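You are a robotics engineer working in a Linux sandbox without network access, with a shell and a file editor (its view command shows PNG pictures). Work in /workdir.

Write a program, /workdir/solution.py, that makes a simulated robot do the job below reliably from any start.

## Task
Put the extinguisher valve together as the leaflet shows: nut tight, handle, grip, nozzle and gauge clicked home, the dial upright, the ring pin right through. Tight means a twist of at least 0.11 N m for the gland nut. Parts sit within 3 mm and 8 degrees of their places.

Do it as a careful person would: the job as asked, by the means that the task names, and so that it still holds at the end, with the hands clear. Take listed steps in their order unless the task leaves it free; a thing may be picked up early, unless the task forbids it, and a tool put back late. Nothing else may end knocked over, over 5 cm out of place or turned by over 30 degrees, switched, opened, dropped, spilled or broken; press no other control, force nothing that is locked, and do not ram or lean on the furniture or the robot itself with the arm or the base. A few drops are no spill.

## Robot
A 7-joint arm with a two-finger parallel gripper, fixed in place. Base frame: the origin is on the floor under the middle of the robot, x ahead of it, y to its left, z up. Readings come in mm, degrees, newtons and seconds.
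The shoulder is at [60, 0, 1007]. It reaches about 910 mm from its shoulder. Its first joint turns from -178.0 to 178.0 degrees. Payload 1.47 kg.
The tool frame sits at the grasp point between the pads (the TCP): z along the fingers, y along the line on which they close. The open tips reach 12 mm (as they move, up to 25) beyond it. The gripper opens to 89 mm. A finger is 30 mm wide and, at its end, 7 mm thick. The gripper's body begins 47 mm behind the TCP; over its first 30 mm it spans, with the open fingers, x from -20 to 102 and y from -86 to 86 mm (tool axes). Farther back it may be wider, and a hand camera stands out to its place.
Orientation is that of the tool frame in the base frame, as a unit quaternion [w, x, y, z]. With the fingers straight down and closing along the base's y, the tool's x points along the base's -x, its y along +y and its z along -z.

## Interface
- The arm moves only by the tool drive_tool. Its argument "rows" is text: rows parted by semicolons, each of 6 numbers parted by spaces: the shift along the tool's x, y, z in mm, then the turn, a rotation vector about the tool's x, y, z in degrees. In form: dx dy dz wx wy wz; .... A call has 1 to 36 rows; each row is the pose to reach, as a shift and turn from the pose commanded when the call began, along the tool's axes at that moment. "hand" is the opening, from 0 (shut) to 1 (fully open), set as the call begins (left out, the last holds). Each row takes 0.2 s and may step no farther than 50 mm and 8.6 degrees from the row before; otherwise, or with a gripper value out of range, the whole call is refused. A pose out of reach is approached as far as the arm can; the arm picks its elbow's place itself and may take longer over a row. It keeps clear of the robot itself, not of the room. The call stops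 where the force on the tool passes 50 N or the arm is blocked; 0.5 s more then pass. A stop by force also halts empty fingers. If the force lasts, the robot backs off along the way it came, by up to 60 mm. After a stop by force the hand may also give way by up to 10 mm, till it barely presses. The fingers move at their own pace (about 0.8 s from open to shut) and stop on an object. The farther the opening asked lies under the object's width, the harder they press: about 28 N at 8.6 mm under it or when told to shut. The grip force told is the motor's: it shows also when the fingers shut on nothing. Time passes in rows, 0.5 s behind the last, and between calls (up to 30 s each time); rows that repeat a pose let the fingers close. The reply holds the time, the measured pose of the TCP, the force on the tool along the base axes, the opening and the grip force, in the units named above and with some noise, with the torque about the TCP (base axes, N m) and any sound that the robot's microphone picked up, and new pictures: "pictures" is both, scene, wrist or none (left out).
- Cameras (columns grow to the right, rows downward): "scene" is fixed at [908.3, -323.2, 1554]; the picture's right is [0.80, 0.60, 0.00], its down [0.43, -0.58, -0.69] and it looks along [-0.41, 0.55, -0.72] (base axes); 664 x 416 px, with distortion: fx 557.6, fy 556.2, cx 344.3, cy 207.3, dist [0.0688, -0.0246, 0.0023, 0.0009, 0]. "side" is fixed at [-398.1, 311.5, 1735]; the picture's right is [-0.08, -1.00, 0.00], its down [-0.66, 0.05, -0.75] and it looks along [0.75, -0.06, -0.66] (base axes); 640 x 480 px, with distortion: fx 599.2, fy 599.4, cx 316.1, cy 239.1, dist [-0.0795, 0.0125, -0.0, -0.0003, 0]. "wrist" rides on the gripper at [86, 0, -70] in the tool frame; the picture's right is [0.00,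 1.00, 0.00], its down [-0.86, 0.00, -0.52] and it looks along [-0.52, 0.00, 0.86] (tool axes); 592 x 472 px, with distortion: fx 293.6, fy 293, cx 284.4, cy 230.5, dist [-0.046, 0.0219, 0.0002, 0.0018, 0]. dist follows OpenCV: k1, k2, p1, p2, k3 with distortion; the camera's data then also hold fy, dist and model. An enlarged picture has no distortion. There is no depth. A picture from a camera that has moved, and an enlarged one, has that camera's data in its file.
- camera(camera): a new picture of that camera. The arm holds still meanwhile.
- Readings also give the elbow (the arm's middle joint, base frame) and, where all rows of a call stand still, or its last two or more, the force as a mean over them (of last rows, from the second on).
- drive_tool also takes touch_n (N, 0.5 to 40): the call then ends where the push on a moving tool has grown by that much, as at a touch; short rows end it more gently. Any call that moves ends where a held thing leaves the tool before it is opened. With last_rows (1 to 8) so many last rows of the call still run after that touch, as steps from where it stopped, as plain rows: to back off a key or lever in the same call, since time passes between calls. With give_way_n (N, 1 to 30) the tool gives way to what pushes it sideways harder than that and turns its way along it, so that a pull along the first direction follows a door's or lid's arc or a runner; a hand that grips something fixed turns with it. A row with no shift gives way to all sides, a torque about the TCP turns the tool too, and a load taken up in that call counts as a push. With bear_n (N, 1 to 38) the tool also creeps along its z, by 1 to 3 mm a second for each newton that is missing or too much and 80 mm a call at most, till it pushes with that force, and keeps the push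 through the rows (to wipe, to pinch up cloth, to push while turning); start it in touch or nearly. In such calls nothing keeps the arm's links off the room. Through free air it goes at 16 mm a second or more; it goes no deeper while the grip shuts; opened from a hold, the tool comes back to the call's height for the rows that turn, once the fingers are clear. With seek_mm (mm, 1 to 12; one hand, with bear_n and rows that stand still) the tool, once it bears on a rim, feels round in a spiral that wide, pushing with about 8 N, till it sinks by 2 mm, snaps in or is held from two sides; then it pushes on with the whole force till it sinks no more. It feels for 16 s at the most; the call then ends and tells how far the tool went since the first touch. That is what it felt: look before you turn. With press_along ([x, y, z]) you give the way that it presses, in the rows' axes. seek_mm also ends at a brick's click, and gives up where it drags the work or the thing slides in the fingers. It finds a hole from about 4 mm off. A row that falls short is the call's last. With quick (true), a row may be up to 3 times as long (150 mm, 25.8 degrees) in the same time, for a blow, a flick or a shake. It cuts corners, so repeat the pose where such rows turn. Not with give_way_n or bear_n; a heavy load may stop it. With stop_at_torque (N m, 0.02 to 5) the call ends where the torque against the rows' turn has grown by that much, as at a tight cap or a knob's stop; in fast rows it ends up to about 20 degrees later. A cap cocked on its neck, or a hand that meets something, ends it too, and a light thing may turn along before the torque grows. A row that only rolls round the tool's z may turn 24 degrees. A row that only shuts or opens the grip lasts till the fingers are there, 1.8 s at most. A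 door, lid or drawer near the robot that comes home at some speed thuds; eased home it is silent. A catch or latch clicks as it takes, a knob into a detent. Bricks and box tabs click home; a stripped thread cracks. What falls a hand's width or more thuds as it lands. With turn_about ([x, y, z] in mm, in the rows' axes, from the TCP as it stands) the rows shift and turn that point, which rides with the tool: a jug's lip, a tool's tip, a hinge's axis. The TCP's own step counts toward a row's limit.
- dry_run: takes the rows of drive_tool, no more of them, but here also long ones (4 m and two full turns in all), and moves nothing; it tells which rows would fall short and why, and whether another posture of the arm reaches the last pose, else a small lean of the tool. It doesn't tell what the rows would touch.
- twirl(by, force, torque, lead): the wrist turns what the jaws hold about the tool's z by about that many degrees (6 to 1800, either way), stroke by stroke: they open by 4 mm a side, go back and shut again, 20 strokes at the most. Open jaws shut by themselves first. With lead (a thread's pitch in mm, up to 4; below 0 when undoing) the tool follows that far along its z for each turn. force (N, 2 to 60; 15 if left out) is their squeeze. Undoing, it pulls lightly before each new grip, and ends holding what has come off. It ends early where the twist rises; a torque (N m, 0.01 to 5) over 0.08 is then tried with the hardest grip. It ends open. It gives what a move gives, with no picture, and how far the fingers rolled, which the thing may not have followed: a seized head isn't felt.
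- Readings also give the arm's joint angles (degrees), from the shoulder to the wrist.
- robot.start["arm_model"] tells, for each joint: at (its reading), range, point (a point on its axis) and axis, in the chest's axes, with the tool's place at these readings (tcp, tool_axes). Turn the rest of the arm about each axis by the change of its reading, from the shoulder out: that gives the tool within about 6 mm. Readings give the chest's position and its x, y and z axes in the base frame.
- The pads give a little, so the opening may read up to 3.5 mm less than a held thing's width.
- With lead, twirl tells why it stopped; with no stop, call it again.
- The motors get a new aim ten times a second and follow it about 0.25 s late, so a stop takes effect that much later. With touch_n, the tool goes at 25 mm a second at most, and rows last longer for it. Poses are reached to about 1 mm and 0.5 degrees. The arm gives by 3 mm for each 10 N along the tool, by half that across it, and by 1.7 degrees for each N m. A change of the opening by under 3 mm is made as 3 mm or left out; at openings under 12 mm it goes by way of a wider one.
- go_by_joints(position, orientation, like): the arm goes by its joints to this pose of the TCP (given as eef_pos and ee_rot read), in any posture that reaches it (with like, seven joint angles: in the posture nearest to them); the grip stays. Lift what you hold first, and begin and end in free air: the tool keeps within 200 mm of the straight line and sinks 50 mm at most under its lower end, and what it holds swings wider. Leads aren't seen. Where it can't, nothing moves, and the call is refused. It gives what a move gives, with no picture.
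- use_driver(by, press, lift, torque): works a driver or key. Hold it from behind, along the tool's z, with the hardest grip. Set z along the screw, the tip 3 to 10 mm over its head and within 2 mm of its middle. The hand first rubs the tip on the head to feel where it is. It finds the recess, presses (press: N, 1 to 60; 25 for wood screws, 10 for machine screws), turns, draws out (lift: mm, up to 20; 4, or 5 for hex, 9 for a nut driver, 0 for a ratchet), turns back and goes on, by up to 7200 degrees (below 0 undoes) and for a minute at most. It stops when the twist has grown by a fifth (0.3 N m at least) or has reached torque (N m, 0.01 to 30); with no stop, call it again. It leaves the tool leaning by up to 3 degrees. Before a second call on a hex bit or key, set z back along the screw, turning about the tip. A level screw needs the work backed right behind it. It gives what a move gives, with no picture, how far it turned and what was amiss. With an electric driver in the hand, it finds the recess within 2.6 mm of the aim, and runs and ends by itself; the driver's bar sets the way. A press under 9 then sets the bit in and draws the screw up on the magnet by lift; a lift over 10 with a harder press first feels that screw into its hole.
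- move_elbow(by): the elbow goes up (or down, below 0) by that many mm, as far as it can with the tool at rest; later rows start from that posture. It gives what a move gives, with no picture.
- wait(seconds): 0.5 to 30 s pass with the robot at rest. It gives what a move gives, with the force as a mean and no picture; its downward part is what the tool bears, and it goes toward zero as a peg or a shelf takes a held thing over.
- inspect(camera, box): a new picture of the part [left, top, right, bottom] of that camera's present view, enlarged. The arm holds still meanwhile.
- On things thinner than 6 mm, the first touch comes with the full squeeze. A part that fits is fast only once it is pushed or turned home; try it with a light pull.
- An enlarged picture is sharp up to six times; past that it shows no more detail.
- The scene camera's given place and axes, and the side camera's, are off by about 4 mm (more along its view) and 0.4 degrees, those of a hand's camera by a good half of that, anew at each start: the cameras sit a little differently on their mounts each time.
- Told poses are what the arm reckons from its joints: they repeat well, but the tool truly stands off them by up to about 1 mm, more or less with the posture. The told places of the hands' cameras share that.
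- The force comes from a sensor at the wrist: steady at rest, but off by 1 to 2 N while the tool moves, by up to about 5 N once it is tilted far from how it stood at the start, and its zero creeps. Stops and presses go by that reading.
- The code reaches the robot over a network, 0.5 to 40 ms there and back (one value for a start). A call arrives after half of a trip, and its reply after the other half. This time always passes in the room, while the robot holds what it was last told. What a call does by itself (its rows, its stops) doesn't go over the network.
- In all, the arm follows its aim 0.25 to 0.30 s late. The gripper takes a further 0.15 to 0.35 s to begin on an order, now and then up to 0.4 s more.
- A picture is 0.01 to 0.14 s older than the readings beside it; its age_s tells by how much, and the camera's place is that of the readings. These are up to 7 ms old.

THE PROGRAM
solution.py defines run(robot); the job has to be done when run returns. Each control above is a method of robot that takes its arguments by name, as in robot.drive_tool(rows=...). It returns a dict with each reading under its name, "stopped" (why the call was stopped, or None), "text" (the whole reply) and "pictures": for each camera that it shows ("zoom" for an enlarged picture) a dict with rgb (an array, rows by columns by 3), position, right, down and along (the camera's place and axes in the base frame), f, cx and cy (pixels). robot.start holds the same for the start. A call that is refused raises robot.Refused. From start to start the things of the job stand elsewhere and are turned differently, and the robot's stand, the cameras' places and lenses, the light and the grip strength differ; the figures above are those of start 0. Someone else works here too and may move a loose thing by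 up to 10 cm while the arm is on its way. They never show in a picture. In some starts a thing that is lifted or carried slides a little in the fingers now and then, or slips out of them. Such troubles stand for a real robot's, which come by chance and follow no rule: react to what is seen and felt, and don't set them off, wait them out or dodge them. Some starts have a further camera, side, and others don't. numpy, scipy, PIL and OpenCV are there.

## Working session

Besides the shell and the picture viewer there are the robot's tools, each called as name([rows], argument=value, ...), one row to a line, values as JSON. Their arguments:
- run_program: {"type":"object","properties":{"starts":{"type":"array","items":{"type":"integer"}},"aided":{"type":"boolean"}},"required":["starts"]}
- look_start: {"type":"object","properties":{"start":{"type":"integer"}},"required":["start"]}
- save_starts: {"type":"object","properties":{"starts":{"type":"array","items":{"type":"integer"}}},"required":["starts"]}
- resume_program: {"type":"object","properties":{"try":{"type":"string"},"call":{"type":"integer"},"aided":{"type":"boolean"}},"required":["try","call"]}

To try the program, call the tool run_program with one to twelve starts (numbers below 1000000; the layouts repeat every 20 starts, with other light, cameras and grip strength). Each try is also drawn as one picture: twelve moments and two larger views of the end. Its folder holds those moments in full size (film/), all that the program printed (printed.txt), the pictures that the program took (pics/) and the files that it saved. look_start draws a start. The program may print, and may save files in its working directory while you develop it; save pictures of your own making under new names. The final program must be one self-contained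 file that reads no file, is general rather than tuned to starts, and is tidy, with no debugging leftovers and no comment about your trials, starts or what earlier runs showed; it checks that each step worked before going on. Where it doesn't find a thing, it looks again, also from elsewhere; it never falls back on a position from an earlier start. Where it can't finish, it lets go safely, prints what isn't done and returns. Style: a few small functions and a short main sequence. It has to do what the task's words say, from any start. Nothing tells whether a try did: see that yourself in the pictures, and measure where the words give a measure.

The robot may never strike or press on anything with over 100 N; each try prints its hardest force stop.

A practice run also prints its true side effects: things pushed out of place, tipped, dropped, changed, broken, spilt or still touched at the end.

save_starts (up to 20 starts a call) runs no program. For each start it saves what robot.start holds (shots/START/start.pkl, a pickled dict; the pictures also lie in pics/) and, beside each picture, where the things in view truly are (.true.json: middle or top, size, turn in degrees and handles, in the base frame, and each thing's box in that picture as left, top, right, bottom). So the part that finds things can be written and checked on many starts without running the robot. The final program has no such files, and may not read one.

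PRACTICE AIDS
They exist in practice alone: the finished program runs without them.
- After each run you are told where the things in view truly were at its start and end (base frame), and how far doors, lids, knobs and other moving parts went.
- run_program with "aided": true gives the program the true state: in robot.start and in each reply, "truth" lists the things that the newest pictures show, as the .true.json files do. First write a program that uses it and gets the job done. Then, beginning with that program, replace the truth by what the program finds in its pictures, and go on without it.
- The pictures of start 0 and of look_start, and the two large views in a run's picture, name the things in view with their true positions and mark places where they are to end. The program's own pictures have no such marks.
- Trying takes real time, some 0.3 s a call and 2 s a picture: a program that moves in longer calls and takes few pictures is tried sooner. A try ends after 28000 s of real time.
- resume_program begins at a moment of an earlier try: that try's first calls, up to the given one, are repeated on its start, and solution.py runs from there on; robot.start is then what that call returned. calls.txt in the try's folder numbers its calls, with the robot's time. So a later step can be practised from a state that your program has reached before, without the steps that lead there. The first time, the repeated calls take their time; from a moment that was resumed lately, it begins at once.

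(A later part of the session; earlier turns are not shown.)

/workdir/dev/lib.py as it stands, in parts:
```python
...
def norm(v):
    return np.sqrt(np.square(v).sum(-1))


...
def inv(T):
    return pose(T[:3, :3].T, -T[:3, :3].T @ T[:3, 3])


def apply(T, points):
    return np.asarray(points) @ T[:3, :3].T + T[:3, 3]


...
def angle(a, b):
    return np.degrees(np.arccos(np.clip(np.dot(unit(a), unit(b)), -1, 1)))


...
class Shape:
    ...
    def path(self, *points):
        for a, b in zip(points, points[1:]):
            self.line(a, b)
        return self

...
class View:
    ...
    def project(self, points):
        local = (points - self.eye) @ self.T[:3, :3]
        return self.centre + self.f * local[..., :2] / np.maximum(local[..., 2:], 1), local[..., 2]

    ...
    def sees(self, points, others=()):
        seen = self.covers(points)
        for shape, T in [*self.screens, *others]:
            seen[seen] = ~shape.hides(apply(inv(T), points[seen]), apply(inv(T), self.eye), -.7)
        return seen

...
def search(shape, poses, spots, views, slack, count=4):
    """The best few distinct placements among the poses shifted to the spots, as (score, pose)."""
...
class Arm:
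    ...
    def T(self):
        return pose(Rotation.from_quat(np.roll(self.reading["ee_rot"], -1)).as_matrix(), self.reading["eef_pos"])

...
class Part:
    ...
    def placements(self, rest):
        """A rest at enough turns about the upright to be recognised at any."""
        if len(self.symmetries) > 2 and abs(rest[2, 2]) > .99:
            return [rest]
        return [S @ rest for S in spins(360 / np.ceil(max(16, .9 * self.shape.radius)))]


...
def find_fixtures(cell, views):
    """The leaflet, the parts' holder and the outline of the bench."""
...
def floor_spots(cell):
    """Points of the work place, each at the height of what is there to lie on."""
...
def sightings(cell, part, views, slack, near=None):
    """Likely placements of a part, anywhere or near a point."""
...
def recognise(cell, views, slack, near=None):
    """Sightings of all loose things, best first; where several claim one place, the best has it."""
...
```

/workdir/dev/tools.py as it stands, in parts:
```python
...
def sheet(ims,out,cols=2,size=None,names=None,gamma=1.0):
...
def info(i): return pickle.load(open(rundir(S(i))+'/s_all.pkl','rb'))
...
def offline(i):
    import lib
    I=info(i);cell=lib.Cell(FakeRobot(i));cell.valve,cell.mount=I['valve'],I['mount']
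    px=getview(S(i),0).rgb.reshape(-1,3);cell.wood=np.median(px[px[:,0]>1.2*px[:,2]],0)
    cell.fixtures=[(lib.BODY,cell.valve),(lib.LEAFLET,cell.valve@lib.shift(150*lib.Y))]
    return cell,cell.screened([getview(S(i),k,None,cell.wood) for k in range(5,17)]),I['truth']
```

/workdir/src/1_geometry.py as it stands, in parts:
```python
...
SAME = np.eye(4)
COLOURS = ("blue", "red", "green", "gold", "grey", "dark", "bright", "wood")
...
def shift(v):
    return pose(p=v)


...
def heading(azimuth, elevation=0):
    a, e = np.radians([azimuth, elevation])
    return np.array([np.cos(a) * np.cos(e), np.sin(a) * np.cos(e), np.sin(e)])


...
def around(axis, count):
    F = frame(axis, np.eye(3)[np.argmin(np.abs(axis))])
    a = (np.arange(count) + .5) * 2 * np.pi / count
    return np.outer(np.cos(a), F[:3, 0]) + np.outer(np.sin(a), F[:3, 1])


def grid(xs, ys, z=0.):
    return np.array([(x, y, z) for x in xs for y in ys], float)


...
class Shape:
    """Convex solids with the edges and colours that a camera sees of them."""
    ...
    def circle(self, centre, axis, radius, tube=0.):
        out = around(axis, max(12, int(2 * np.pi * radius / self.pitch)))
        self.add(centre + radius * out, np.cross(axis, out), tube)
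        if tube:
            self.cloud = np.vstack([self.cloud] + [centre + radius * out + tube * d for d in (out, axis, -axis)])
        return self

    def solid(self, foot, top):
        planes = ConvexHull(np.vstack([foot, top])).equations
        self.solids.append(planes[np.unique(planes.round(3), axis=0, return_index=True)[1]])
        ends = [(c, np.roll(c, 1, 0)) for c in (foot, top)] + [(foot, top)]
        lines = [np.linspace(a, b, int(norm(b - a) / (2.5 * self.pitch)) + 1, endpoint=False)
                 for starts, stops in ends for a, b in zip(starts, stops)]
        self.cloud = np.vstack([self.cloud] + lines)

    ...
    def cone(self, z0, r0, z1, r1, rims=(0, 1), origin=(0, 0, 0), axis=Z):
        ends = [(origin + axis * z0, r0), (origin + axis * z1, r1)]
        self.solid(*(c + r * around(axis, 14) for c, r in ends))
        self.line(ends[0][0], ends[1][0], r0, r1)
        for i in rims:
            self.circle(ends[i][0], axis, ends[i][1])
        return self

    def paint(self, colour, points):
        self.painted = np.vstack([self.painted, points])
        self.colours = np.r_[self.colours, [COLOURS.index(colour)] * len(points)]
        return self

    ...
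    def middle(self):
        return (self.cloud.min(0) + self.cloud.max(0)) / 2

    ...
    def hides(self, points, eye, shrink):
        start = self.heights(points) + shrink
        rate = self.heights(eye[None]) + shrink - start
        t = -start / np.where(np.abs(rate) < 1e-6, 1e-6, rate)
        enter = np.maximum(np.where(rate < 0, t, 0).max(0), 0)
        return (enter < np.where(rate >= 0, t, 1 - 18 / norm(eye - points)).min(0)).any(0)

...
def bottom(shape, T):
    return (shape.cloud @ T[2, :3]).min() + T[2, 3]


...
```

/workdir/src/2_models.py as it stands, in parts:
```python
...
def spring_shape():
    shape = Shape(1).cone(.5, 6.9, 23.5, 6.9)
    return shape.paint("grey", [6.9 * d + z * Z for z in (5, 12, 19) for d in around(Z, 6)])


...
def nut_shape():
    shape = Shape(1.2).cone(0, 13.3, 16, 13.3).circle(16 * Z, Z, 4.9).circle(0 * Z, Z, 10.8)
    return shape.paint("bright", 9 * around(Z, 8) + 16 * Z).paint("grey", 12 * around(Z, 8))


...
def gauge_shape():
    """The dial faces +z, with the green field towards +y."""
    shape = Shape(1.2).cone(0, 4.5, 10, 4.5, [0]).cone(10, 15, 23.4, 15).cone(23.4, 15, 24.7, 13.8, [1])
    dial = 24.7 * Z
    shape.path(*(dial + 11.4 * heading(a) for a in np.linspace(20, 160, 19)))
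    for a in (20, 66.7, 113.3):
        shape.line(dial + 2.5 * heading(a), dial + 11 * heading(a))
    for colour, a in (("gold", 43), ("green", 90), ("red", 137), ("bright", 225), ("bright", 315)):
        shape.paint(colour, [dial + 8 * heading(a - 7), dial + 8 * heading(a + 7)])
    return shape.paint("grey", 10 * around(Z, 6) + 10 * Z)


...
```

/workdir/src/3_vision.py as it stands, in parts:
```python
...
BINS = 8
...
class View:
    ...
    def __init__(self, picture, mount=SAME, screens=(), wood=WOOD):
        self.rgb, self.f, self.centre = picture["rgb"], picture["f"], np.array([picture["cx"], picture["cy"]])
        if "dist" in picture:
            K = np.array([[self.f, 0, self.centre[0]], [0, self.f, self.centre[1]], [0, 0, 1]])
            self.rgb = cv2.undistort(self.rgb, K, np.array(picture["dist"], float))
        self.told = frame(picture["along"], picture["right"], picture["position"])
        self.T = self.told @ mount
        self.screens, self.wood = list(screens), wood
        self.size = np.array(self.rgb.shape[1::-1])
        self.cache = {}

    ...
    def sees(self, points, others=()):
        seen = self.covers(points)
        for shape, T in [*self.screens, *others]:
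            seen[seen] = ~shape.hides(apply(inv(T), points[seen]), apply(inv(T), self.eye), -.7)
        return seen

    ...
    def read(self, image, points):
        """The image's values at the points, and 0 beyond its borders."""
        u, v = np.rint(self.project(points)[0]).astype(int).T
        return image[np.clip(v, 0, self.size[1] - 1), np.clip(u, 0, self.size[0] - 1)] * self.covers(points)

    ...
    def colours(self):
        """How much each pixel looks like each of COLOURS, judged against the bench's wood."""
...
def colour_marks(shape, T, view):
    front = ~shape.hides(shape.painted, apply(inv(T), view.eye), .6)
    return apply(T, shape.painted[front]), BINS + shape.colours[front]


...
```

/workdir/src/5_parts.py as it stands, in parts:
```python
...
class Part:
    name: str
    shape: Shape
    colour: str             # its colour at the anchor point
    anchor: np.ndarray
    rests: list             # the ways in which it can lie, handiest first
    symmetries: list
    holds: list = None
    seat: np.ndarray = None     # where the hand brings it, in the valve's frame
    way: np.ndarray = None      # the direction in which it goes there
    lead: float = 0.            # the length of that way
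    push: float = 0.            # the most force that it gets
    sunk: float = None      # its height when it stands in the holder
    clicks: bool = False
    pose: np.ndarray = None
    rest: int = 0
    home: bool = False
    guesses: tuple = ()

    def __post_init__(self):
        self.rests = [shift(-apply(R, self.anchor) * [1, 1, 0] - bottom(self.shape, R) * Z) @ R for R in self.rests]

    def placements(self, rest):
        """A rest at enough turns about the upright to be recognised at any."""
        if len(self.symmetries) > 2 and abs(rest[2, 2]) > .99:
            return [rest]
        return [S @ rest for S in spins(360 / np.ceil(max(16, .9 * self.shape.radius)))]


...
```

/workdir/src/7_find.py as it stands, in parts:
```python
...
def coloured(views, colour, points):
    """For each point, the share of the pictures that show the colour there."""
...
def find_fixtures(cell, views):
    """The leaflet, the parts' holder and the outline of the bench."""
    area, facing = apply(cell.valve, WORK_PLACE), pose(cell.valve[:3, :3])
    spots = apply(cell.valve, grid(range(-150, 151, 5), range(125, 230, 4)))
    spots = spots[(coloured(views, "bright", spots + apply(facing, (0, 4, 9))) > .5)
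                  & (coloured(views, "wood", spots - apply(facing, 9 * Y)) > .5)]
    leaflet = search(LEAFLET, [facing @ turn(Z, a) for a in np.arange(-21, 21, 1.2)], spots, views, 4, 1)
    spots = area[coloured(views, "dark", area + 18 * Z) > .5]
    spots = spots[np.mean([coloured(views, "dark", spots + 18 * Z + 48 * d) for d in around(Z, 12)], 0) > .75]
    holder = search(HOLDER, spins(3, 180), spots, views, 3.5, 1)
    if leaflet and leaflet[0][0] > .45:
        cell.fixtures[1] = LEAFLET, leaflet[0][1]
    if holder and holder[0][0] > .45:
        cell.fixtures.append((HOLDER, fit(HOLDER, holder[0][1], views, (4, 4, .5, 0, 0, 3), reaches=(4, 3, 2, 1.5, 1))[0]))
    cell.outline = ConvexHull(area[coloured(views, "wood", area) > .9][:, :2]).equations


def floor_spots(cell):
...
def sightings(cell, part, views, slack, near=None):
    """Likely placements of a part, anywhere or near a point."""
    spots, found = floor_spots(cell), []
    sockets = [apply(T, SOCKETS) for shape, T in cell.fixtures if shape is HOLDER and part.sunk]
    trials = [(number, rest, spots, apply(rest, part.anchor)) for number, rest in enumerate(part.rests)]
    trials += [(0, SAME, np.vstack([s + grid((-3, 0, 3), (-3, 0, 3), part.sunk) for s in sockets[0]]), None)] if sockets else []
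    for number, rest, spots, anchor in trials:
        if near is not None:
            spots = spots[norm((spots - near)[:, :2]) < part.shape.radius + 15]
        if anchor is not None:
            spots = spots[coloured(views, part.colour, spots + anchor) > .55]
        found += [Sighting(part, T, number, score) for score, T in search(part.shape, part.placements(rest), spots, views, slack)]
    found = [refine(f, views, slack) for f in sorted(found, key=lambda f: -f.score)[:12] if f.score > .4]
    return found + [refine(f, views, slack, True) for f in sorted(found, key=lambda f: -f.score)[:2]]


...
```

```bash
cd /workdir; cat dev/build.sh dev/tools.py dev/x_log.py dev/t6.py dev/e9.py dev/x_common.py dev/e8.py
```

```text
#!/bin/bash
# usage: build.sh [extra dev files...]  -> solution.py ; dev/lib.py is the importable copy without extras
cd /workdir; cat src/*.py > dev/lib.py; cat dev/lib.py "$@" > solution.py; python3 -m py_compile solution.py
import numpy as np, cv2, pickle, glob, json, os, sys
np.set_printoptions(precision=2, suppress=True, linewidth=160)
def ray(p,u,v):
    if 'dist' in p:
        K=np.array([[p['f'],0,p['cx']],[0,p.get('fy',p['f']),p['cy']],[0,0,1]])
        x,y=cv2.undistortPoints(np.array([[[u,v]]],float),K,np.array(p['dist'],float))[0,0]
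    else: x,y=(u-p['cx'])/p['f'],(v-p['cy'])/p.get('fy',p['f'])
    d=np.array(p['right'])*x+np.array(p['down'])*y+np.array(p['along']); return np.array(p['position'],float),d/np.linalg.norm(d)
def onz(p,u,v,z):
    o,d=ray(p,u,v); return o+d*(z-o[2])/d[2]
def tri(obs):
    A=np.zeros((3,3));b=np.zeros(3);R=[]
    for p,u,v in obs:
        o,d=ray(p,u,v);M=np.eye(3)-np.outer(d,d);A+=M;b+=M@o;R.append((M,o))
    X=np.linalg.solve(A,b);return X,[round(float(np.linalg.norm(M@(X-o))),2) for M,o in R]
def load(run,name):
    f=glob.glob(f'/workdir/runs/{run}*/**/s_{name}.pkl',recursive=True); return pickle.load(open(f[0],'rb'))
def sheet(ims,out,cols=2,size=None,names=None,gamma=1.0):
    g=[]
    for i,x in enumerate(ims):
        im=(x['rgb'] if isinstance(x,dict) else x)[:,:,::-1].copy()
        if gamma!=1: im=(255*(im/255.)**gamma).astype(np.uint8)
        if size is None: size=im.shape[1::-1]
        if im.shape[1::-1]!=tuple(size): im=cv2.resize(im,size,interpolation=cv2.INTER_AREA)
        n=names[i] if names else (x.get('name','') if isinstance(x,dict) else '')
        cv2.putText(im,str(n),(4,16),0,0.55,(0,255,255),1); g.append(im)
    while len(g)%cols: g.append(g[0]*0)
    cv2.imwrite(out,np.vstack([np.hstack(g[i:i+cols]) for i in range(0,len(g),cols)]))
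def rundir(run): return glob.glob(f'/workdir/runs/{int(run):03d}_*')[0]
def raw(run,i):
    d=pickle.load(open(f'{rundir(run)}/v_{i:03d}.pkl','rb')); d['picture']['rgb']=cv2.imdecode(d['picture']['rgb'],1); return d
def getview(run,i,mount=None,wood=None):
    import lib
    d=raw(run,i); v=lib.View(d['picture'],d['mount'] if mount is None else mount,[(lib.hand_shape(round(d['opening'])),d['hand'])],wood); v.raw=d; return v
def draw(view,things,colour=(0,255,0),im=None,scale=1):
    import lib
    if im is None: im=cv2.resize(view.rgb,None,fx=scale,fy=scale,interpolation=cv2.INTER_CUBIC)
    for shape,T in things:
        p,_=lib.visible_edges(shape,T,view)
        for u,v in (view.project(p)[0]+.5)*scale-.5:
            if 0<=u<im.shape[1]-1 and 0<=v<im.shape[0]-1: im[int(round(v)),int(round(u))]=colour
    return im
def rundir(run):
    if isinstance(run,tuple): return f'/workdir/runs/{run[0]:03d}_start{run[1]}'
    return glob.glob(f'/workdir/runs/{int(run):03d}_*')[0]
def S(i): return (15 if i<10 else 16,i)
def info(i): return pickle.load(open(rundir(S(i))+'/s_all.pkl','rb'))
class FakeRobot:
    class Refused(Exception): pass
    def __init__(s,i): s.start=pickle.load(open(f'/workdir/shots/{i%20}/start.pkl','rb'))
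    def camera(s,camera): return {'pictures':s.start['pictures']}
def offline(i):
    import lib
    I=info(i);cell=lib.Cell(FakeRobot(i));cell.valve,cell.mount=I['valve'],I['mount']
    px=getview(S(i),0).rgb.reshape(-1,3);cell.wood=np.median(px[px[:,0]>1.2*px[:,2]],0)
    cell.fixtures=[(lib.BODY,cell.valve),(lib.LEAFLET,cell.valve@lib.shift(150*lib.Y))]
    return cell,cell.screened([getview(S(i),k,None,cell.wood) for k in range(5,17)]),I['truth']

import pickle, time
np.set_printoptions(precision=2, suppress=True, linewidth=200)
LOG = open('log.txt', 'w')
def log(*a): print(*a, file=LOG, flush=True)
TRUTH, PICS, T0 = {}, [], time.time()
KNOWN = ('stopped', 'text', 'time_s', 'eef_pos', 'ee_rot', 'force', 'torque', 'gripper_width', 'grip_force', 'joint angles', 'elbow', 'chest position', 'chest axes', 'truth', 'pictures', "heard", "joints allow a turn about the tool's z of", "mean force")
_call = Arm.call
NCALL = [0]
def _logged(self, control, **k):
    NCALL[0] += 1
    try: r = _call(self, control, **k)
    except Trouble as e:
        log("    %d REFUSED" % NCALL[0], e, "from q", self.q, {a: np.round(b, 2) for a, b in k.items() if a != "rows"}); raise
    for t in r.get("truth", []): TRUTH[t["name"] + (str([round(c / 20) for c in t["centre"][:2]]) if t["name"].startswith("tap") else "")] = t
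    if "gripper_width" in r:
        V = getattr(self, "valve", SAME)
        log("    %d [%s] t=%.1f r=%d" % (NCALL[0], control[:5], r["time_s"], time.time() - T0), apply(inv(V), r["eef_pos"]), "w", r["gripper_width"], "F", V[:3, :3].T @ self.force, r.get("heard", ""), (r["stopped"] or "")[:90], [(k, r[k]) for k in r if k not in KNOWN] or "")
    elif control == "inspect":
        p = dict(r["pictures"]["zoom"]); ok, p["rgb"] = cv2.imencode(".png", p["rgb"])
        pickle.dump(dict(picture=p, hand=self.T, opening=self.opening, mount=self.mount, q=self.q, truth=r.get("truth"), valve=getattr(self, "valve", None)), open("v_%03d.pkl" % len(PICS), "wb"))
        log("    %d [picture %d]" % (NCALL[0], len(PICS))); PICS.append(1)
    return r
Arm.call = _logged
import sys,time; sys.path.insert(0,'/workdir/dev')
from tools import *
from lib import *
for i in map(int,sys.argv[1:]):
    t=time.time();cell,vs,truth=offline(i);t1=time.time()
    find_fixtures(cell,vs);t2=time.time();o=''
    L=cell.fixtures[1][1];H=cell.fixtures[2][1] if len(cell.fixtures)>2 else SAME
    th=truth['valve parts holder'];tl=truth.get('leaflet')
    o+='%2d h%.1f %.1f L%s'%(i,norm(H[:2,3]-th['centre'][:2]),(twist(H)[5]-th['yaw']+90)%180-90,'(%d %d)'%(norm(apply(L,96*Y)[:2]-tl['centre'][:2]),round(twist(L)[5]-tl['yaw'])) if tl else '%d,%d,%d'%tuple(twist(inv(cell.valve)@L)[[0,1,5]]))
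    found=recognise(cell,vs,3)
    for p in cell.parts:
        tr=[v for k,v in truth.items() if p.name.split()[-1] in k and not k.startswith('tap')][0]
        f=[x for x in found if x.part is p];err=[norm(x.middle-tr['centre']) for x in f]
        good=[k for k,e in enumerate(err) if e<12];bad=[k for k,e in enumerate(err) if e>=12]
        o+='|%s %s %s'%(p.name.split()[-1][:3],'%d r%d e%d'%(100*f[good[0]].score,f[good[0]].rest,err[good[0]]) if good else 'MISS',('%s%d'%('!!' if bad[0]==0 else '',100*f[bad[0]].score)) if bad else '-')
    print(o,'|B',[int(100*x.score) for x in found if x.part is BONNET],'%.0fs'%(time.time()-t2),flush=True)
    ims=[]
    for v in vs:
        im=draw(v,[(x.part.shape,x.pose) for x in found]+cell.fixtures[1:])
        for x in found: cv2.putText(im,'%s%d'%(x.part.name[:3],100*x.score),tuple(map(int,v.project(x.middle)[0]+10)),0,.6,(255,0,255),2)
        ims.append(im)
    sheet(ims,f'/workdir/v/sv{i}.png',4,(420,338))
def run(robot):
    cell = Cell(robot)
    print("score", find_valve(cell), "valve", twist(cell.valve), "mount", twist(cell.mount))
    survey(cell, 0)
    pickle.dump(dict(truth=TRUTH, valve=cell.valve, mount=cell.mount), open("s_all.pkl", "wb"))
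    print("valve", twist(cell.valve), "mount", twist(cell.mount))

import pickle
np.set_printoptions(precision=2, suppress=True, linewidth=200)
B = shift([545.13, 141.8, 750.3]) @ turn(Z, -45.09)
def say(a, tag):
    r = a.reading; print(tag, apply(inv(B), r["eef_pos"]), "F", B[:3, :3].T @ a.force, "M", B[:3, :3].T @ r["torque"], "w", r["gripper_width"], r.get("heard", ""), r["stopped"] or "")
def back(T, d): return shift(-d * T[:3, 2]) @ T
def over(a, T, z=980):
    a.line(shift(Z * max(0, z - a.aim[2, 3])) @ a.aim); U = shift(Z * max(0, z - T[2, 3])) @ T
    q, s = a.chain.postures([T]); q2, ok = a.chain.solve([U], q[0]); print("posture", q[0], s, q2[0], ok); a.swing(U, q2[0]); print(" got", a.q, twist(inv(U) @ a.T))
def pick(a, T, w, app=50):
    over(a, back(T, app)); a.line(back(T, app), opening=w); a.line(back(T, 10)); a.line(T, step=4, rest=2)
    a.fingers(0); say(a, "grip"); a.line(shift(Z * 30) @ T, step=10)
def truth(a, name, cam="scene"):
    r = a.robot.camera(camera=cam)
    for t in r["truth"]:
        if name in t["name"]: print("  truth", t["name"], apply(inv(B), t["centre"]), t["yaw"] + 45, t["tilt"], np.array(t["foot_top_z"]) - 750)
def keep(name, v): pickle.dump(dict(rgb=v.rgb, T=v.told, f=v.f, c=v.centre, hand=v.screens[0][1] if v.screens else None), open(f"s_{name}.pkl", "wb"))
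def tool_at(z, x, tip_at, w): return frame(z, x, tip_at - unit(z) * tip_reach(w))
def push(a, d, total, fmax=42, step=2):
    for i in range(int(total / step)):
        a.line(shift(d * step) @ a.aim, rest=2); say(a, "  +")
        if -np.dot(a.force, d) > fmax or a.reading["stopped"] or a.reading.get("heard"): break
_call = Arm.call
def _logged(self, control, **k):
    r = _call(self, control, **k)
    if "gripper_width" in r: print("    [%s] t=%.1f" % (control, r["time_s"]), np.array(r["eef_pos"]), "w", r["gripper_width"], r["grip_force"], np.array(r["force"]), r.get("heard", ""), r["stopped"] or "", [k for k in r if k not in KNOWN])
    return r
KNOWN = ('stopped', 'text', 'time_s', 'eef_pos', 'ee_rot', 'force', 'torque', 'gripper_width', 'grip_force', 'joint angles', 'elbow', 'chest position', 'chest axes', 'truth', 'pictures', "heard", "joints allow a turn about the tool's z of")
Arm.call = _logged
def run(robot):
    a = Arm(robot); BX, BY = B[:3, 0], B[:3, 1]
    print(robot.start.keys())
    P = pose(Rotation.from_euler("ZYX", [-62.42, -1.58, -3.4], degrees=True).as_matrix(), [699.94, 89.46, 752.68])
    goal = B @ pose(np.column_stack([X, Z, -Y]), [-11.9, 24.8, 119])
    opts = []
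    for flip in (SAME, turn(Z, 180)):
      for beta in (-50, -45, 45, 50):
        z = apply(turn(Y, beta), -Z)
        for sx in (1, -1):
            G = tool_at(z, sx * np.cross(Y, z), 59.5 * Z + 8 * z, 3)
            s = a.chain.postures([P @ flip @ G, goal @ G])[1]
            c = clearance(hand_shape(20), goal @ G, [(BODY, B), (handle_shape(), B @ shift(77 * Z)), (grip_shape(), B @ shift([20, 0, 124]))])
            print(beta, sx, s, c); opts.append((s.sum() + (c < 3) * 100, flip, G))
    _, flip, G = min(opts, key=lambda o: o[0])
    pick(a, P @ flip @ G, 25); a.line(shift(30 * Z) @ a.aim)
    T = goal @ G; over(a, shift(-BY * 70) @ T, 1000); a.line(shift(-BY * 70) @ T); a.line(shift(-BY * 52) @ T, rest=2); say(a, "pre"); keep("a", a.picture(apply(B, [-12, -35, 119]), 45)); truth(a, "pin")
    a.line(shift(BY * 2) @ T, step=2, touch_n=3); say(a, "pin touch"); print(apply(inv(B), T[:3, 3])); keep("b", a.picture(apply(B, [-12, -20, 119]), 45))
    push(a, BY, 8, 10); truth(a, "pin")
    a.line(a.T, rest=1); a.fingers(20); a.line(shift(-BY * 60) @ a.aim); truth(a, "pin")
    P = shift([682.2, -148.4, 749.5]) @ turn(Z, -45); c = s = .7071
    G = tool_at(-Z * c - Y * s, -Y, np.array([0, -7, 13.]), 30)
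    pick(a, P @ G, 46)
    goal = B @ pose(np.column_stack([X, Z, -Y]), [0, -18, 60]); T = goal @ G
    over(a, shift(-BY * 60) @ T, 1000); a.line(shift(-BY * 60) @ T); a.line(shift(-BY * 15) @ T, rest=2); keep("c", a.picture(goal[:3, 3] - BY * 20, 40)); truth(a, "gauge")
    a.line(shift(BY) @ T, step=2, touch_n=3); say(a, "gauge touch"); print(apply(inv(B), T[:3, 3]))
    push(a, BY, 30); keep("d", a.picture(goal[:3, 3] - BY * 20, 40))
    a.line(a.T, rest=1); a.fingers(45); a.line(shift(-BY * 60) @ a.aim); truth(a, "gauge")
    P = frame(np.array([-.966, .25, .07]), np.cross(Z, [-.966, .25, .07]), [745.15, -93.43, 756.15]); print(P)
    c, s = np.cos(np.radians(35)), np.sin(np.radians(35))
    G = tool_at(-Y * c - Z * s, -Z, np.array([0, 2, 24.]), 18)
    pick(a, P @ G, 36)
    goal = B @ pose(np.column_stack([Y, Z, X]), [21, 0, 60]); T = goal @ G
    over(a, shift(BX * 60) @ T, 1000); a.line(shift(BX * 60) @ T); a.line(shift(BX * 15) @ T, rest=2); keep("e", a.picture(goal[:3, 3] + BX * 20, 45)); truth(a, "nozzle")
    a.line(shift(-BX) @ T, step=2, touch_n=3); say(a, "nozzle touch"); print(apply(inv(B), T[:3, 3]))
    push(a, -BX, 30); keep("f", a.picture(goal[:3, 3] + BX * 20, 45))
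    a.line(a.T, rest=1); a.fingers(36); a.line(back(a.aim, 60)); truth(a, "nozzle")
```

```bash
cd /workdir; export OMP_NUM_THREADS=1 OPENBLAS_NUM_THREADS=1; cat > dev/t7.py <<'E'
import sys; sys.path.insert(0,'/workdir/dev')
from tools import *
from lib import *
# crops of one thing in the survey pictures
ims=[]
for a in sys.argv[2:]:
    i,name=a.split(':');i=int(i)
    cell,vs,truth=offline(i)
    tr=[v for k,v in truth.items() if name in k and not k.startswith('tap')][0];c=np.array(tr['centre'],float)
    print(i,name,apply(inv(cell.valve),c),tr['size'],tr['yaw'],tr.get('tilt'),tr['foot_top_z'])
    best=sorted([v for v in vs if v.sees(c[None])[0]],key=lambda v:angle(c-v.eye,v.T[:3,2]))[:3]
    for k in range(3):
        if k<len(best):
            v=best[k];u=v.project(c)[0];r=40*v.f/norm(c-v.eye)
            M=np.array([[100/r,0,100-u[0]*100/r],[0,100/r,100-u[1]*100/r]]);im=cv2.warpAffine(v.rgb,M,(200,200),flags=cv2.INTER_CUBIC)
        else: im=np.zeros((200,200,3),np.uint8)
        ims.append({'rgb':im,'name':a})
sheet(ims,'/workdir/v/'+sys.argv[1]+'.png',6)
E
python3 dev/t7.py a 1:spring 3:spring 12:spring 19:spring 5:spring 6:spring 13:gauge 13:nozzle 3:nut 7:gauge
```

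```text
1 spring [ 225.92 -102.     30.73] [14.0, 14.0, 24.0] 93.0 0 [768.0, 792.0]
3 spring [91.99  3.39  6.55] [14.0, 14.0, 24.0] 0.0 90 [750.0, 764.0]
12 spring [ 14.07 -68.96   6.35] [14.0, 14.0, 24.0] -45.0 90 [747.0, 767.0]
19 spring [269.08 -16.13  12.83] [14.0, 14.0, 24.0] -20.0 0 [750.0, 774.0]
5 spring [ 176.9  -138.79   13.32] [14.0, 14.0, 24.0] -178.0 0 [750.0, 774.0]
6 spring [   3.36 -153.39   11.58] [14.0, 14.0, 24.0] 5.0 0 [750.0, 774.0]
13 gauge [286.5   40.31  14.01] [30.0, 30.0, 25.0] 60.0 90 [747.0, 782.0]
13 nozzle [287.91  -3.53   8.01] [23.0, 23.0, 55.0] 99.0 86 [744.0, 774.0]
3 nut [ -59.09 -106.51    7.57] [26.0, 26.0, 16.0] 138.0 0 [750.0, 766.0]
7 gauge [154.4  114.45  10.91] [30.0, 30.0, 25.0] 129.0 0 [750.0, 775.0]
```

View /workdir/v/a.png

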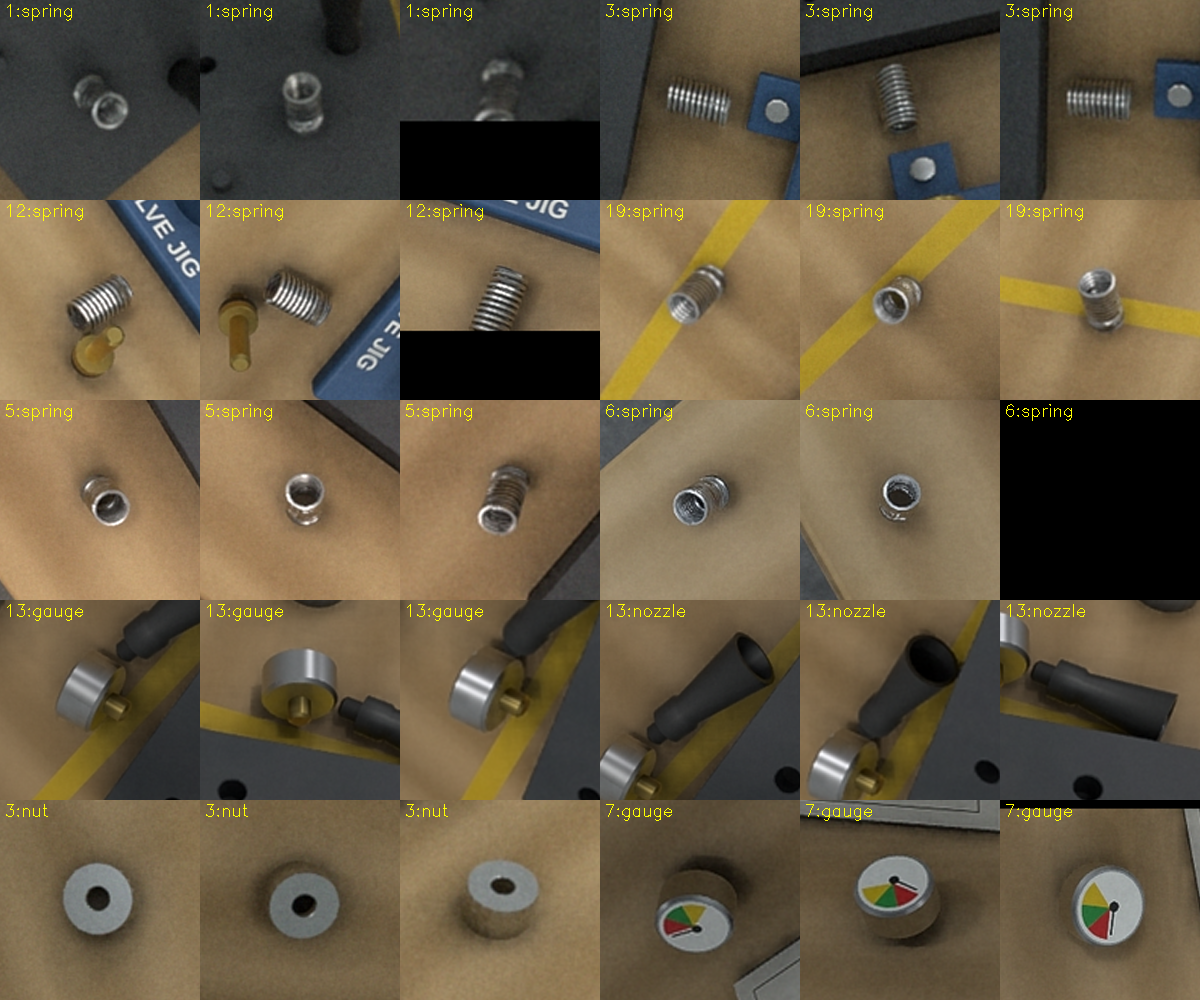

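```bash
cd /workdir; export OMP_NUM_THREADS=1 OPENBLAS_NUM_THREADS=1; cat > dev/t8.py <<'E'
import sys; sys.path.insert(0,'/workdir/dev')
from tools import *
from lib import *
import collections
for i in range(20):
    I=info(i);V=inv(I['valve']);d=collections.defaultdict(list)
    own=[apply(V,t['centre'])[0] for k,t in I['truth'].items() if not k.startswith('tap') and any(n in k for n in 'spring stem nut handle grip pin gauge nozzle'.split())]
    for k,t in I['truth'].items():
        if k.startswith('tap'): d[t['name'].rstrip(' 0123456789')].append(apply(V,t['centre'])[:2].round().astype(int).tolist())
    print(i,'own x %d..%d'%(min(own),max(own)),{k[4:]:(min(p[0] for p in v),len(v)) for k,v in d.items()})
print({t['name']:t['size'] for t in I['truth'].values()})
E
python3 dev/t8.py
```

```text
0 own x -204..240 {'bonnet': (360, 3), 'plunger': (425, 3), 'spring': (490, 1)}
1 own x -166..250 {'bonnet': (360, 3), 'plunger': (425, 3), 'spring': (490, 1)}
2 own x -137..302 {'bonnet': (360, 3), 'plunger': (425, 3), 'spring': (490, 1)}
3 own x -189..266 {'bonnet': (360, 3), 'plunger': (425, 3), 'spring': (490, 1)}
4 own x -200..284 {'bonnet': (360, 3), 'plunger': (426, 3), 'spring': (491, 1)}
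5 own x -183..300 {'bonnet': (360, 3), 'plunger': (424, 3), 'spring': (490, 2)}
6 own x -112..289 {'bonnet': (360, 3), 'plunger': (426, 3), 'spring': (491, 2)}
7 own x -174..327 {'bonnet': (359, 3), 'plunger': (424, 3), 'spring': (489, 1)}
8 own x -159..271 {'bonnet': (361, 3), 'plunger': (426, 3), 'spring': (491, 1)}
9 own x -178..306 {'bonnet': (359, 3), 'plunger': (424, 3), 'spring': (490, 1)}
10 own x -150..293 {'bonnet': (361, 3), 'plunger': (426, 3), 'spring': (491, 2)}
11 own x -161..270 {'bonnet': (360, 3), 'plunger': (425, 3), 'spring': (490, 2)}
12 own x -155..256 {'bonnet': (359, 3), 'plunger': (424, 3), 'spring': (490, 1)}
13 own x -216..287 {'bonnet': (359, 3), 'plunger': (424, 3), 'spring': (490, 1)}
14 own x -167..270 {'bonnet': (360, 3), 'plunger': (424, 3), 'spring': (490, 2)}
15 own x -164..282 {'bonnet': (358, 3), 'plunger': (423, 3), 'spring': (488, 1)}
16 own x -115..290 {'bonnet': (359, 3), 'plunger': (424, 3), 'spring': (489, 2)}
17 own x -184..284 {'bonnet': (360, 3), 'plunger': (424, 3), 'spring': (490, 2)}
18 own x -168..303 {'bonnet': (360, 3), 'plunger': (425, 3), 'spring': (490, 1)}
19 own x -180..269 {'bonnet': (359, 3), 'plunger': (424, 3), 'spring': (489, 1)}
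{'valve spring': [14.0, 14.0, 24.0], 'valve stem': [16.0, 16.0, 44.0], 'ring pin': [31.0, 4.0, 75.0], 'gland nut': [26.0, 26.0, 16.0], 'carrying handle': [115.0, 38.0, 54.0], 'squeeze grip': [116.0, 28.0, 16.0], 'pressure gauge': [30.0, 30.0, 25.0], 'nozzle': [23.0, 23.0, 55.0], 'valve parts holder': [110.0, 170.0, 25.0], 'tap bonnet': [31.0, 31.0, 18.0], 'tap plunger': [16.0, 16.0, 46.0], 'tap spring': [14.0, 14.0, 15.0], 'leaflet': [420.0, 193.0, 265.0]}
```

View /workdir/v/sv13.png

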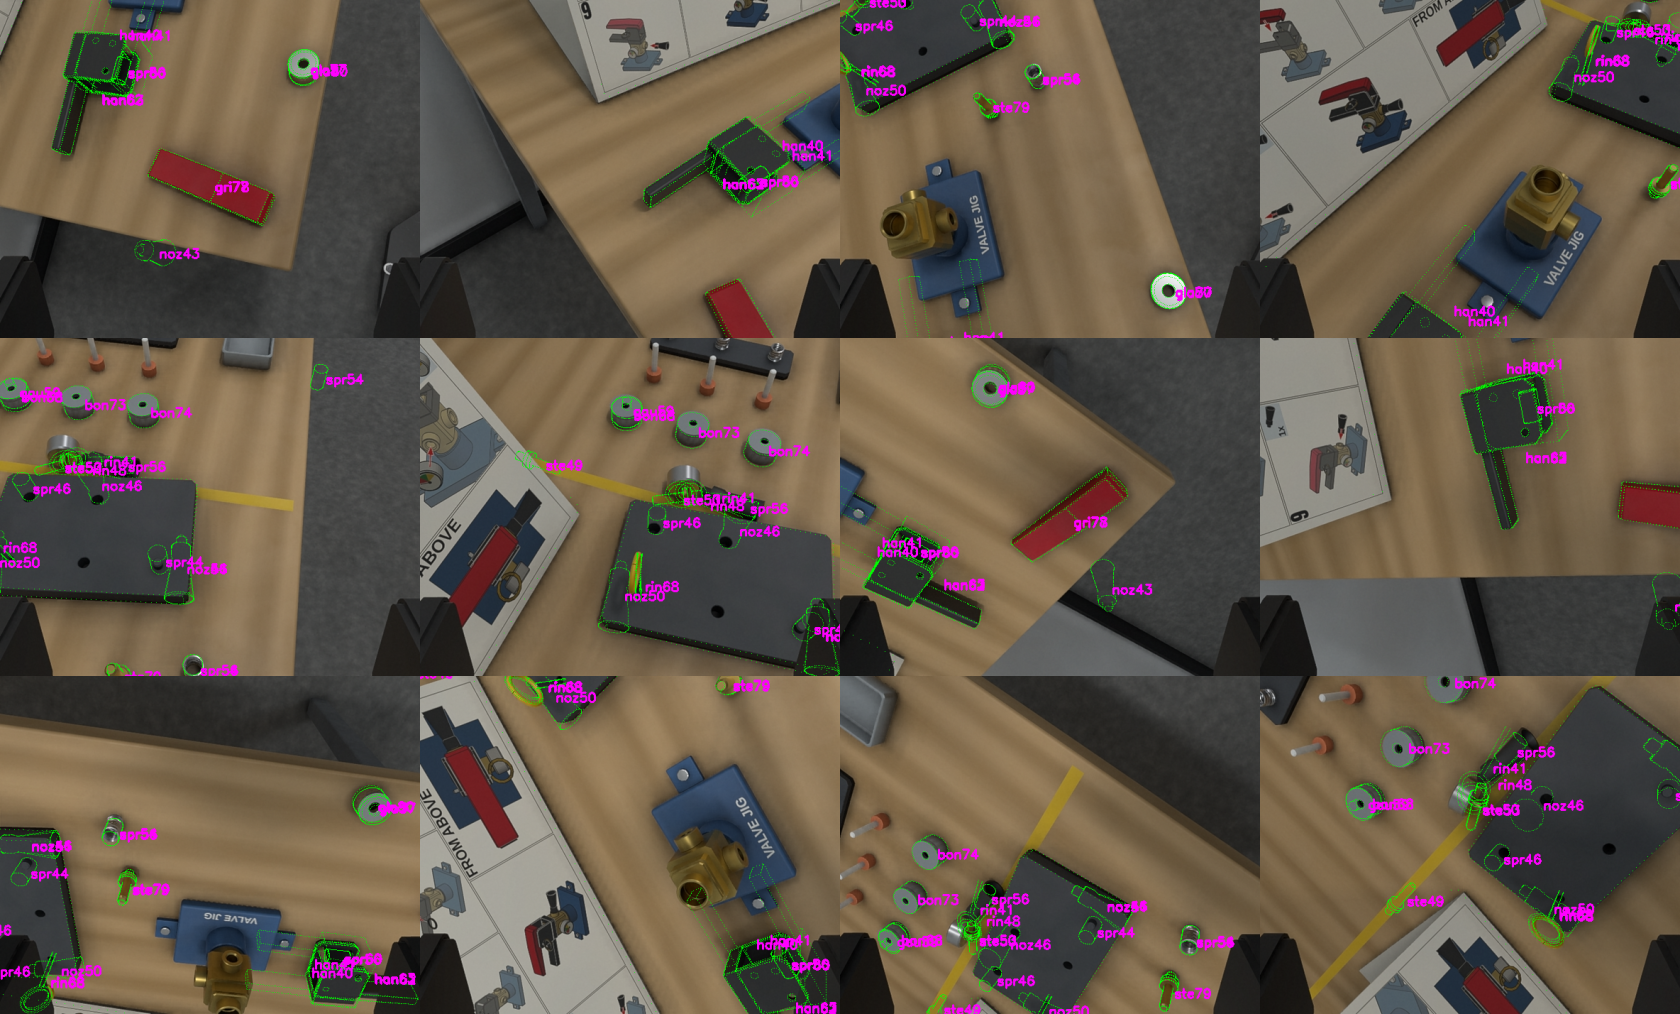

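```bash
cd /workdir; export OMP_NUM_THREADS=1 OPENBLAS_NUM_THREADS=1; python3 - <<'E'
import re
def sub(f,a,b,n=1):
    s=open(f).read(); assert s.count(a)>=1,(f,a); open(f,'w').write(s.replace(a,b) if n==0 else s.replace(a,b,n))
sub('src/1_geometry.py','self.cloud = np.vstack([self.cloud] + lines)','self.cloud = np.vstack([self.cloud, (foot + top).mean(0) / 2] + lines)')
sub('src/2_models.py','''    shape = Shape(1).cone(.5, 6.9, 23.5, 6.9)
    return shape.paint("grey", [6.9 * d + z * Z for z in (5, 12, 19) for d in around(Z, 6)])''',
'''    shape = Shape(1).cone(.5, 6.9, 23.5, 6.9).circle(.5 * Z, Z, 5.1).circle(23.5 * Z, Z, 5.1)
    shape.paint("bright", [6.9 * d + z * Z for z in (6, 12, 18) for d in around(Z, 10)])
    return shape.paint("bright", [6 * d + z * Z for z in (.5, 23.5) for d in around(Z, 8)])''')
sub('src/2_models.py','''.paint("bright", 9 * around(Z, 8) + 16 * Z).paint("grey", 12 * around(Z, 8))''',
'''.paint("bright", [r * d + z * Z for r, z in ((9, 16), (13.3, 5), (13.3, 11), (12, 0)) for d in around(Z, 10)])''')
sub('src/2_models.py','''    for colour, a in (("gold", 43), ("green", 90), ("red", 137), ("bright", 225), ("bright", 315)):
        shape.paint(colour, [dial + 8 * heading(a - 7), dial + 8 * heading(a + 7)])
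    return shape.paint("grey", 10 * around(Z, 6) + 10 * Z)''',
'''    for colour, a in (("gold", 43), ("green", 90), ("red", 137)):
        shape.paint(colour, [dial + 8 * heading(a - 7), dial + 8 * heading(a + 7)])
    shape.paint("bright", [dial + 7 * heading(a) for a in (230, 270, 310)]).paint("bright", 15 * around(Z, 12) + 17 * Z)
    return shape.paint("gold", 9 * around(Z, 6) + 10 * Z)''')
sub('src/3_vision.py','''    front = ~shape.hides(shape.painted, apply(inv(T), view.eye), .6)
    return apply(T, shape.painted[front]), BINS + shape.colours[front]''',
'''    """Painted points of a placed shape and their maps. Bright metal mirrors the bench except near its top."""
    points = apply(T, shape.painted)
    mirroring = (shape.colours == COLOURS.index("bright")) & (points[:, 2] < points[:, 2].max() - 4)
    front = ~shape.hides(shape.painted, apply(inv(T), view.eye), .6) & ~mirroring
    return points[front], BINS + shape.colours[front]''')
sub('src/5_parts.py','''    colour: str             # its colour at the anchor point
    anchor: np.ndarray
''','')
sub('src/5_parts.py','''        self.rests = [shift(-apply(R, self.anchor) * [1, 1, 0] - bottom(self.shape, R) * Z) @ R for R in self.rests]
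''','''        self.rests = [shift(-self.landmark(R)[1] * [1, 1, 0] - bottom(self.shape, R) * Z) @ R for R in self.rests]

    def landmark(self, T):
        """Colour and place of a painted point that lies high up and near the middle."""
        points = apply(T, self.shape.painted)
        best = np.argmax(points[:, 2] - .2 * norm((points - points.mean(0))[:, :2]))
        return COLOURS[self.shape.colours[best]], points[best]
''')
s=open('src/5_parts.py').read()
s=re.sub(r'(_shape\(\)), "(grey|gold|dark|red)", (\d+ \* Z|np\.array\(\[[^\]]*\]\)|ring \+ 12\.8 \* Z),',r'\1,',s); open('src/5_parts.py','w').write(s)
sub('src/7_find.py','''    trials = [(number, rest, spots, apply(rest, part.anchor)) for number, rest in enumerate(part.rests)]
    trials += [(0, SAME, np.vstack([s + grid((-3, 0, 3), (-3, 0, 3), part.sunk) for s in sockets[0]]), None)] if sockets else []
    for number, rest, spots, anchor in trials:
        if near is not None:
            spots = spots[norm((spots - near)[:, :2]) < part.shape.radius + 15]
        if anchor is not None:
            spots = spots[coloured(views, part.colour, spots + anchor) > .55]
''','''    trials = [(number, rest, spots) for number, rest in enumerate(part.rests)]
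    trials += [(0, SAME, np.vstack([s + grid((-2, 0, 2), (-2, 0, 2), part.sunk) for s in holes])) for holes in sockets]
    for number, rest, spots in trials:
        if near is not None:
            spots = spots[norm((spots - near)[:, :2]) < part.shape.radius + 15]
        if rest is not SAME:
            colour, landmark = part.landmark(rest)
            spots = spots[coloured(views, colour, spots + landmark) > .5]
''')
sub('src/7_find.py','''(4, 3, 2, 1.5, 1))[0]))
''','''(4, 3, 2, 1.5, 1))[0]))
        for view in views:
            view.behind = cell.fixtures[2:]
''')
sub('src/3_vision.py','self.screens, self.wood = list(screens), wood','self.screens, self.behind, self.wood = list(screens), [], wood')
sub('src/3_vision.py','[*self.screens, *others]','[*self.screens, *self.behind, *others]')
E
grep -n "Part(" src/5_parts.py; bash dev/build.sh; (python3 dev/t6.py 1 3 12 13 19 > /tmp/a.txt &  python3 dev/t6.py 5 6 7 15 16 > /tmp/b.txt; wait); cat /tmp/a.txt /tmp/b.txt
```

```text
67:BONNET = Part("bonnet", bonnet_shape(), [SAME], spins(90))
76:    spring = Part("spring", spring_shape(), [SAME, tip(90)],
79:    stem = Part("stem", stem_shape(), [SAME, tip(98)], round_,
81:    nut = Part("gland nut", nut_shape(), [SAME, tip(90), tip(180)], round_,
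84:    handle = Part("handle", handle_shape(), [SAME, *sides, tip(90), tip(211), tip(180)], [SAME],
90:    grip = Part("grip", grip_shape(), [SAME, *sides, tip(175)], [SAME],
93:    pin = Part("ring pin", pin_shape(), [turn(X, 90)], half,
97:    gauge = Part("gauge", gauge_shape(),
102:    nozzle = Part("nozzle", nozzle_shape(), [tip(85.7), tip(180)], round_,
 1 h0.4 -0.5 L(4 0)|spr MISS !!50|ste 77 r0 e1 55|nut 80 r0 e1 -|han 64 r1 e2 -|gri 75 r0 e2 -|pin 82 r0 e3 -|gau 66 r0 e1 -|noz 77 r0 e1 69 |B [80, 79, 73] 24s
 3 h0.8 0.3 L(5 1)|spr MISS -|ste 82 r0 e0 53|nut 85 r0 e0 -|han 83 r1 e0 51|gri 79 r0 e0 -|pin 85 r0 e1 45|gau 83 r0 e0 44|noz 64 r0 e0 59 |B [87, 86, 84] 25s
12 h2.0 0.3 L(6 -1)|spr 70 r1 e1 -|ste 83 r0 e1 53|nut 83 r0 e1 -|han 78 r1 e1 44|gri 82 r0 e1 -|pin 89 r0 e2 -|gau 81 r0 e1 -|noz 81 r0 e1 62 |B [93, 93, 92] 25s
13 h0.8 -0.6 L(11 0)|spr 66 r0 e1 !!66|ste 79 r0 e0 56|nut 79 r0 e2 -|han 61 r1 e1 -|gri 78 r0 e1 -|pin 72 r0 e2 46|gau MISS -|noz 60 r0 e0 !!63 |B [74, 71, 68] 25s
19 h0.6 0.1 L(4 0)|spr 76 r0 e3 -|ste 80 r0 e1 44|nut 79 r0 e3 -|han 76 r1 e1 45|gri 77 r0 e1 -|pin 82 r0 e3 -|gau 83 r0 e1 43|noz 79 r0 e2 71 |B [78, 76, 74] 26s
 5 h1.6 -0.3 L(6 -1)|spr 75 r0 e2 71|ste 85 r0 e1 59|nut 87 r0 e3 -|han 73 r1 e2 45|gri 83 r0 e2 -|pin 89 r0 e3 57|gau 76 r0 e1 -|noz 79 r0 e1 57 |B [94, 89, 87] 29s
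 6 h1.3 -0.5 L(5 2)|spr 83 r0 e0 -|ste 87 r0 e0 54|nut 89 r0 e1 -|han 88 r1 e1 46|gri 81 r0 e2 -|pin 87 r0 e1 44|gau 80 r0 e0 -|noz 78 r0 e0 62 |B [94, 94, 93] 28s
 7 h1.1 -0.5 L(5 0)|spr 68 r0 e2 -|ste 87 r0 e2 53|nut 81 r0 e1 -|han 82 r1 e1 48|gri 72 r3 e5 -|pin 75 r0 e0 -|gau 72 r0 e2 -|noz 67 r0 e1 62 |B [92, 84, 83] 28s
15 h1.6 0.2 L(5 1)|spr 80 r0 e1 48|ste 88 r0 e2 52|nut 85 r0 e1 -|han 82 r1 e1 44|gri 71 r0 e1 -|pin 76 r0 e2 -|gau 80 r0 e2 43|noz 88 r0 e2 47 |B [94, 92, 91] 25s
16 h1.6 -0.3 L(7 0)|spr 79 r0 e1 -|ste 84 r0 e0 55|nut 92 r0 e1 65|han 74 r1 e1 48|gri 86 r0 e1 -|pin 70 r0 e1 46|gau 69 r0 e0 -|noz 64 r0 e2 61 |B [80, 76, 67] 27s
```

```bash
cd /workdir; export OMP_NUM_THREADS=1 OPENBLAS_NUM_THREADS=1; cat > dev/t9.py <<'E'
import sys; sys.path.insert(0,'/workdir/dev')
from tools import *
from lib import *
ims=[]
for a in sys.argv[1:]:
    i,name=a.split(':');i=int(i)
    cell,vs,truth=offline(i);find_fixtures(cell,vs)
    tr=[v for k,v in truth.items() if name in k and not k.startswith('tap')][0];c=np.array(tr['centre'],float)
    part=[p for p in cell.parts if name in p.name][0]
    spots=floor_spots(cell);spots=spots[norm((spots-c)[:,:2])<25]
    for n,r in enumerate(part.rests):
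        col,lm=part.landmark(r);v=coloured(vs,col,spots+lm)
        s=search(part.shape,part.placements(r),spots,vs,3,1)
        print(a,n,col,lm,'pref',v.max(),(v>.5).sum(),[(round(x,2),apply(T,part.shape.middle)-c,coloured(vs,col,part.landmark(T)[1][None])) for x,T in s])
    f=sorted(sightings(cell,part,vs,3,c),key=lambda f:-f.score)
    print([(round(x.score,2),x.rest,x.middle-c) for x in f][:4])
    f=recognise(cell,vs,3,c);print([(x.part.name,round(x.score,2),x.rest,x.middle-c) for x in f][:4])
E
python3 dev/t9.py 1:spring 3:spring 13:gauge
```

```text
1:spring 0 bright [ 0.  0. 23.] pref 1.0 30 [(np.float64(0.46), array([  9.37,  -7.29, -19.23]), array([0.52]))]
1:spring 1 bright [ 0.    4.26 13.29] pref 1.0 19 [(np.float64(0.44), array([  4.15,  -1.57, -24.01]), array([0.66]))]
[(np.float64(0.53), 0, array([  9.71,  -6.75, -18.18])), (np.float64(0.53), 0, array([ 10.06,  -7.01, -19.13])), (np.float64(0.09), 1, array([  6.28,  -6.3 , -24.01])), (np.float64(0.05), 1, array([  6.28,  -6.3 , -24.01]))]
[('nozzle', np.float64(0.77), 0, array([42.75,  8.61,  4.52])), ('nozzle', np.float64(0.64), 0, array([ 15.47, -14.44, -21.64])), ('nozzle', np.float64(0.6), 1, array([28.39, -0.45, -3.24])), ('nozzle', np.float64(0.6), 0, array([-56.2 ,  -0.03, -21.62]))]
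3:spring 0 bright [ 0.  0. 23.] pref 0.7725905105471611 22 [(np.float64(0.44), array([-1.94,  5.69,  4.95]), array([0.22]))]
3:spring 1 bright [ 0.    4.26 13.29] pref 1.0 37 [(np.float64(0.58), array([ 1.48, -1.01,  0.18]), array([1.]))]
[(np.float64(0.62), 1, array([ 0.5 , -0.63, -0.06])), (np.float64(0.58), 1, array([-0.24, -0.74, -0.83]))]
[('spring', np.float64(0.62), 1, array([ 0.5 , -0.63, -0.06])), ('handle', np.float64(0.51), 0, array([-46.29, -35.56,  20.39])), ('nozzle', np.float64(0.5), 0, array([ 27.82, -49.52,  20.37])), ('nozzle', np.float64(0.48), 0, array([-51.09, -26.73,  20.38]))]
13:gauge 0 green [ 0.   0.  24.7] pref 0.0 0 [(np.float64(0.48), array([ 1.4 , -3.64, -1.66]), array([0.]))]
13:gauge 1 bright [ 0.    0.   29.11] pref 1.0 40 [(np.float64(0.63), array([-0.65, -3.23,  0.62]), array([1.]))]
13:gauge 2 bright [ 0.    0.   29.49] pref 1.0 39 [(np.float64(0.62), array([ 0.03, -2.35,  0.99]), array([1.]))]
13:gauge 3 bright [ 0.    0.   29.11] pref 1.0 40 [(np.float64(0.63), array([ 0.03, -2.35,  0.62]), array([1.]))]
13:gauge 4 bright [ 0.    0.   29.49] pref 1.0 39 [(np.float64(0.63), array([ 0.03, -2.35,  0.99]), array([1.]))]
13:gauge 5 red [ 0.    0.   25.45] pref 0.0 0 [(np.float64(0.48), array([ 4.51, -6.56, -1.71]), array([0.]))]
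13:gauge 6 green [ 0.   0.  26.8] pref 0.0 0 [(np.float64(0.43), array([ 1.66, -2.68, -1.43]), array([0.]))]
13:gauge 7 gold [ 0.    0.   25.45] pref 1.0 73 [(np.float64(0.43), array([ 1.02, -2.56, -1.71]), array([0.62]))]
13:gauge 8 bright [ 0.    0.   26.12] pref 1.0 45 [(np.float64(0.54), array([ 6.59, -1.17, -1.43]), array([1.]))]
13:gauge 9 gold [ 0.   0.  14.7] pref 1.0 92 [(np.float64(0.51), array([ 4.79, -1.57, -1.66]), array([1.]))]
[(np.float64(0.59), 1, array([-0.36, -1.7 ,  0.56])), (np.float64(0.58), 1, array([ 0.61, -1.56, -0.55])), (np.float64(0.57), 3, array([ 0.03, -1.71,  0.41])), (np.float64(0.56), 3, array([ 0.86, -1.43, -0.45]))]
[('nozzle', np.float64(0.71), 0, array([-19.09,  60.22,  -6.82])), ('spring', np.float64(0.67), 0, array([ 3.44, -7.55, -2.44])), ('stem', np.float64(0.61), 0, array([-11.35,   9.41,   8.03])), ('nozzle', np.float64(0.55), 0, array([-32.73,   9.27,  -4.69]))]
```

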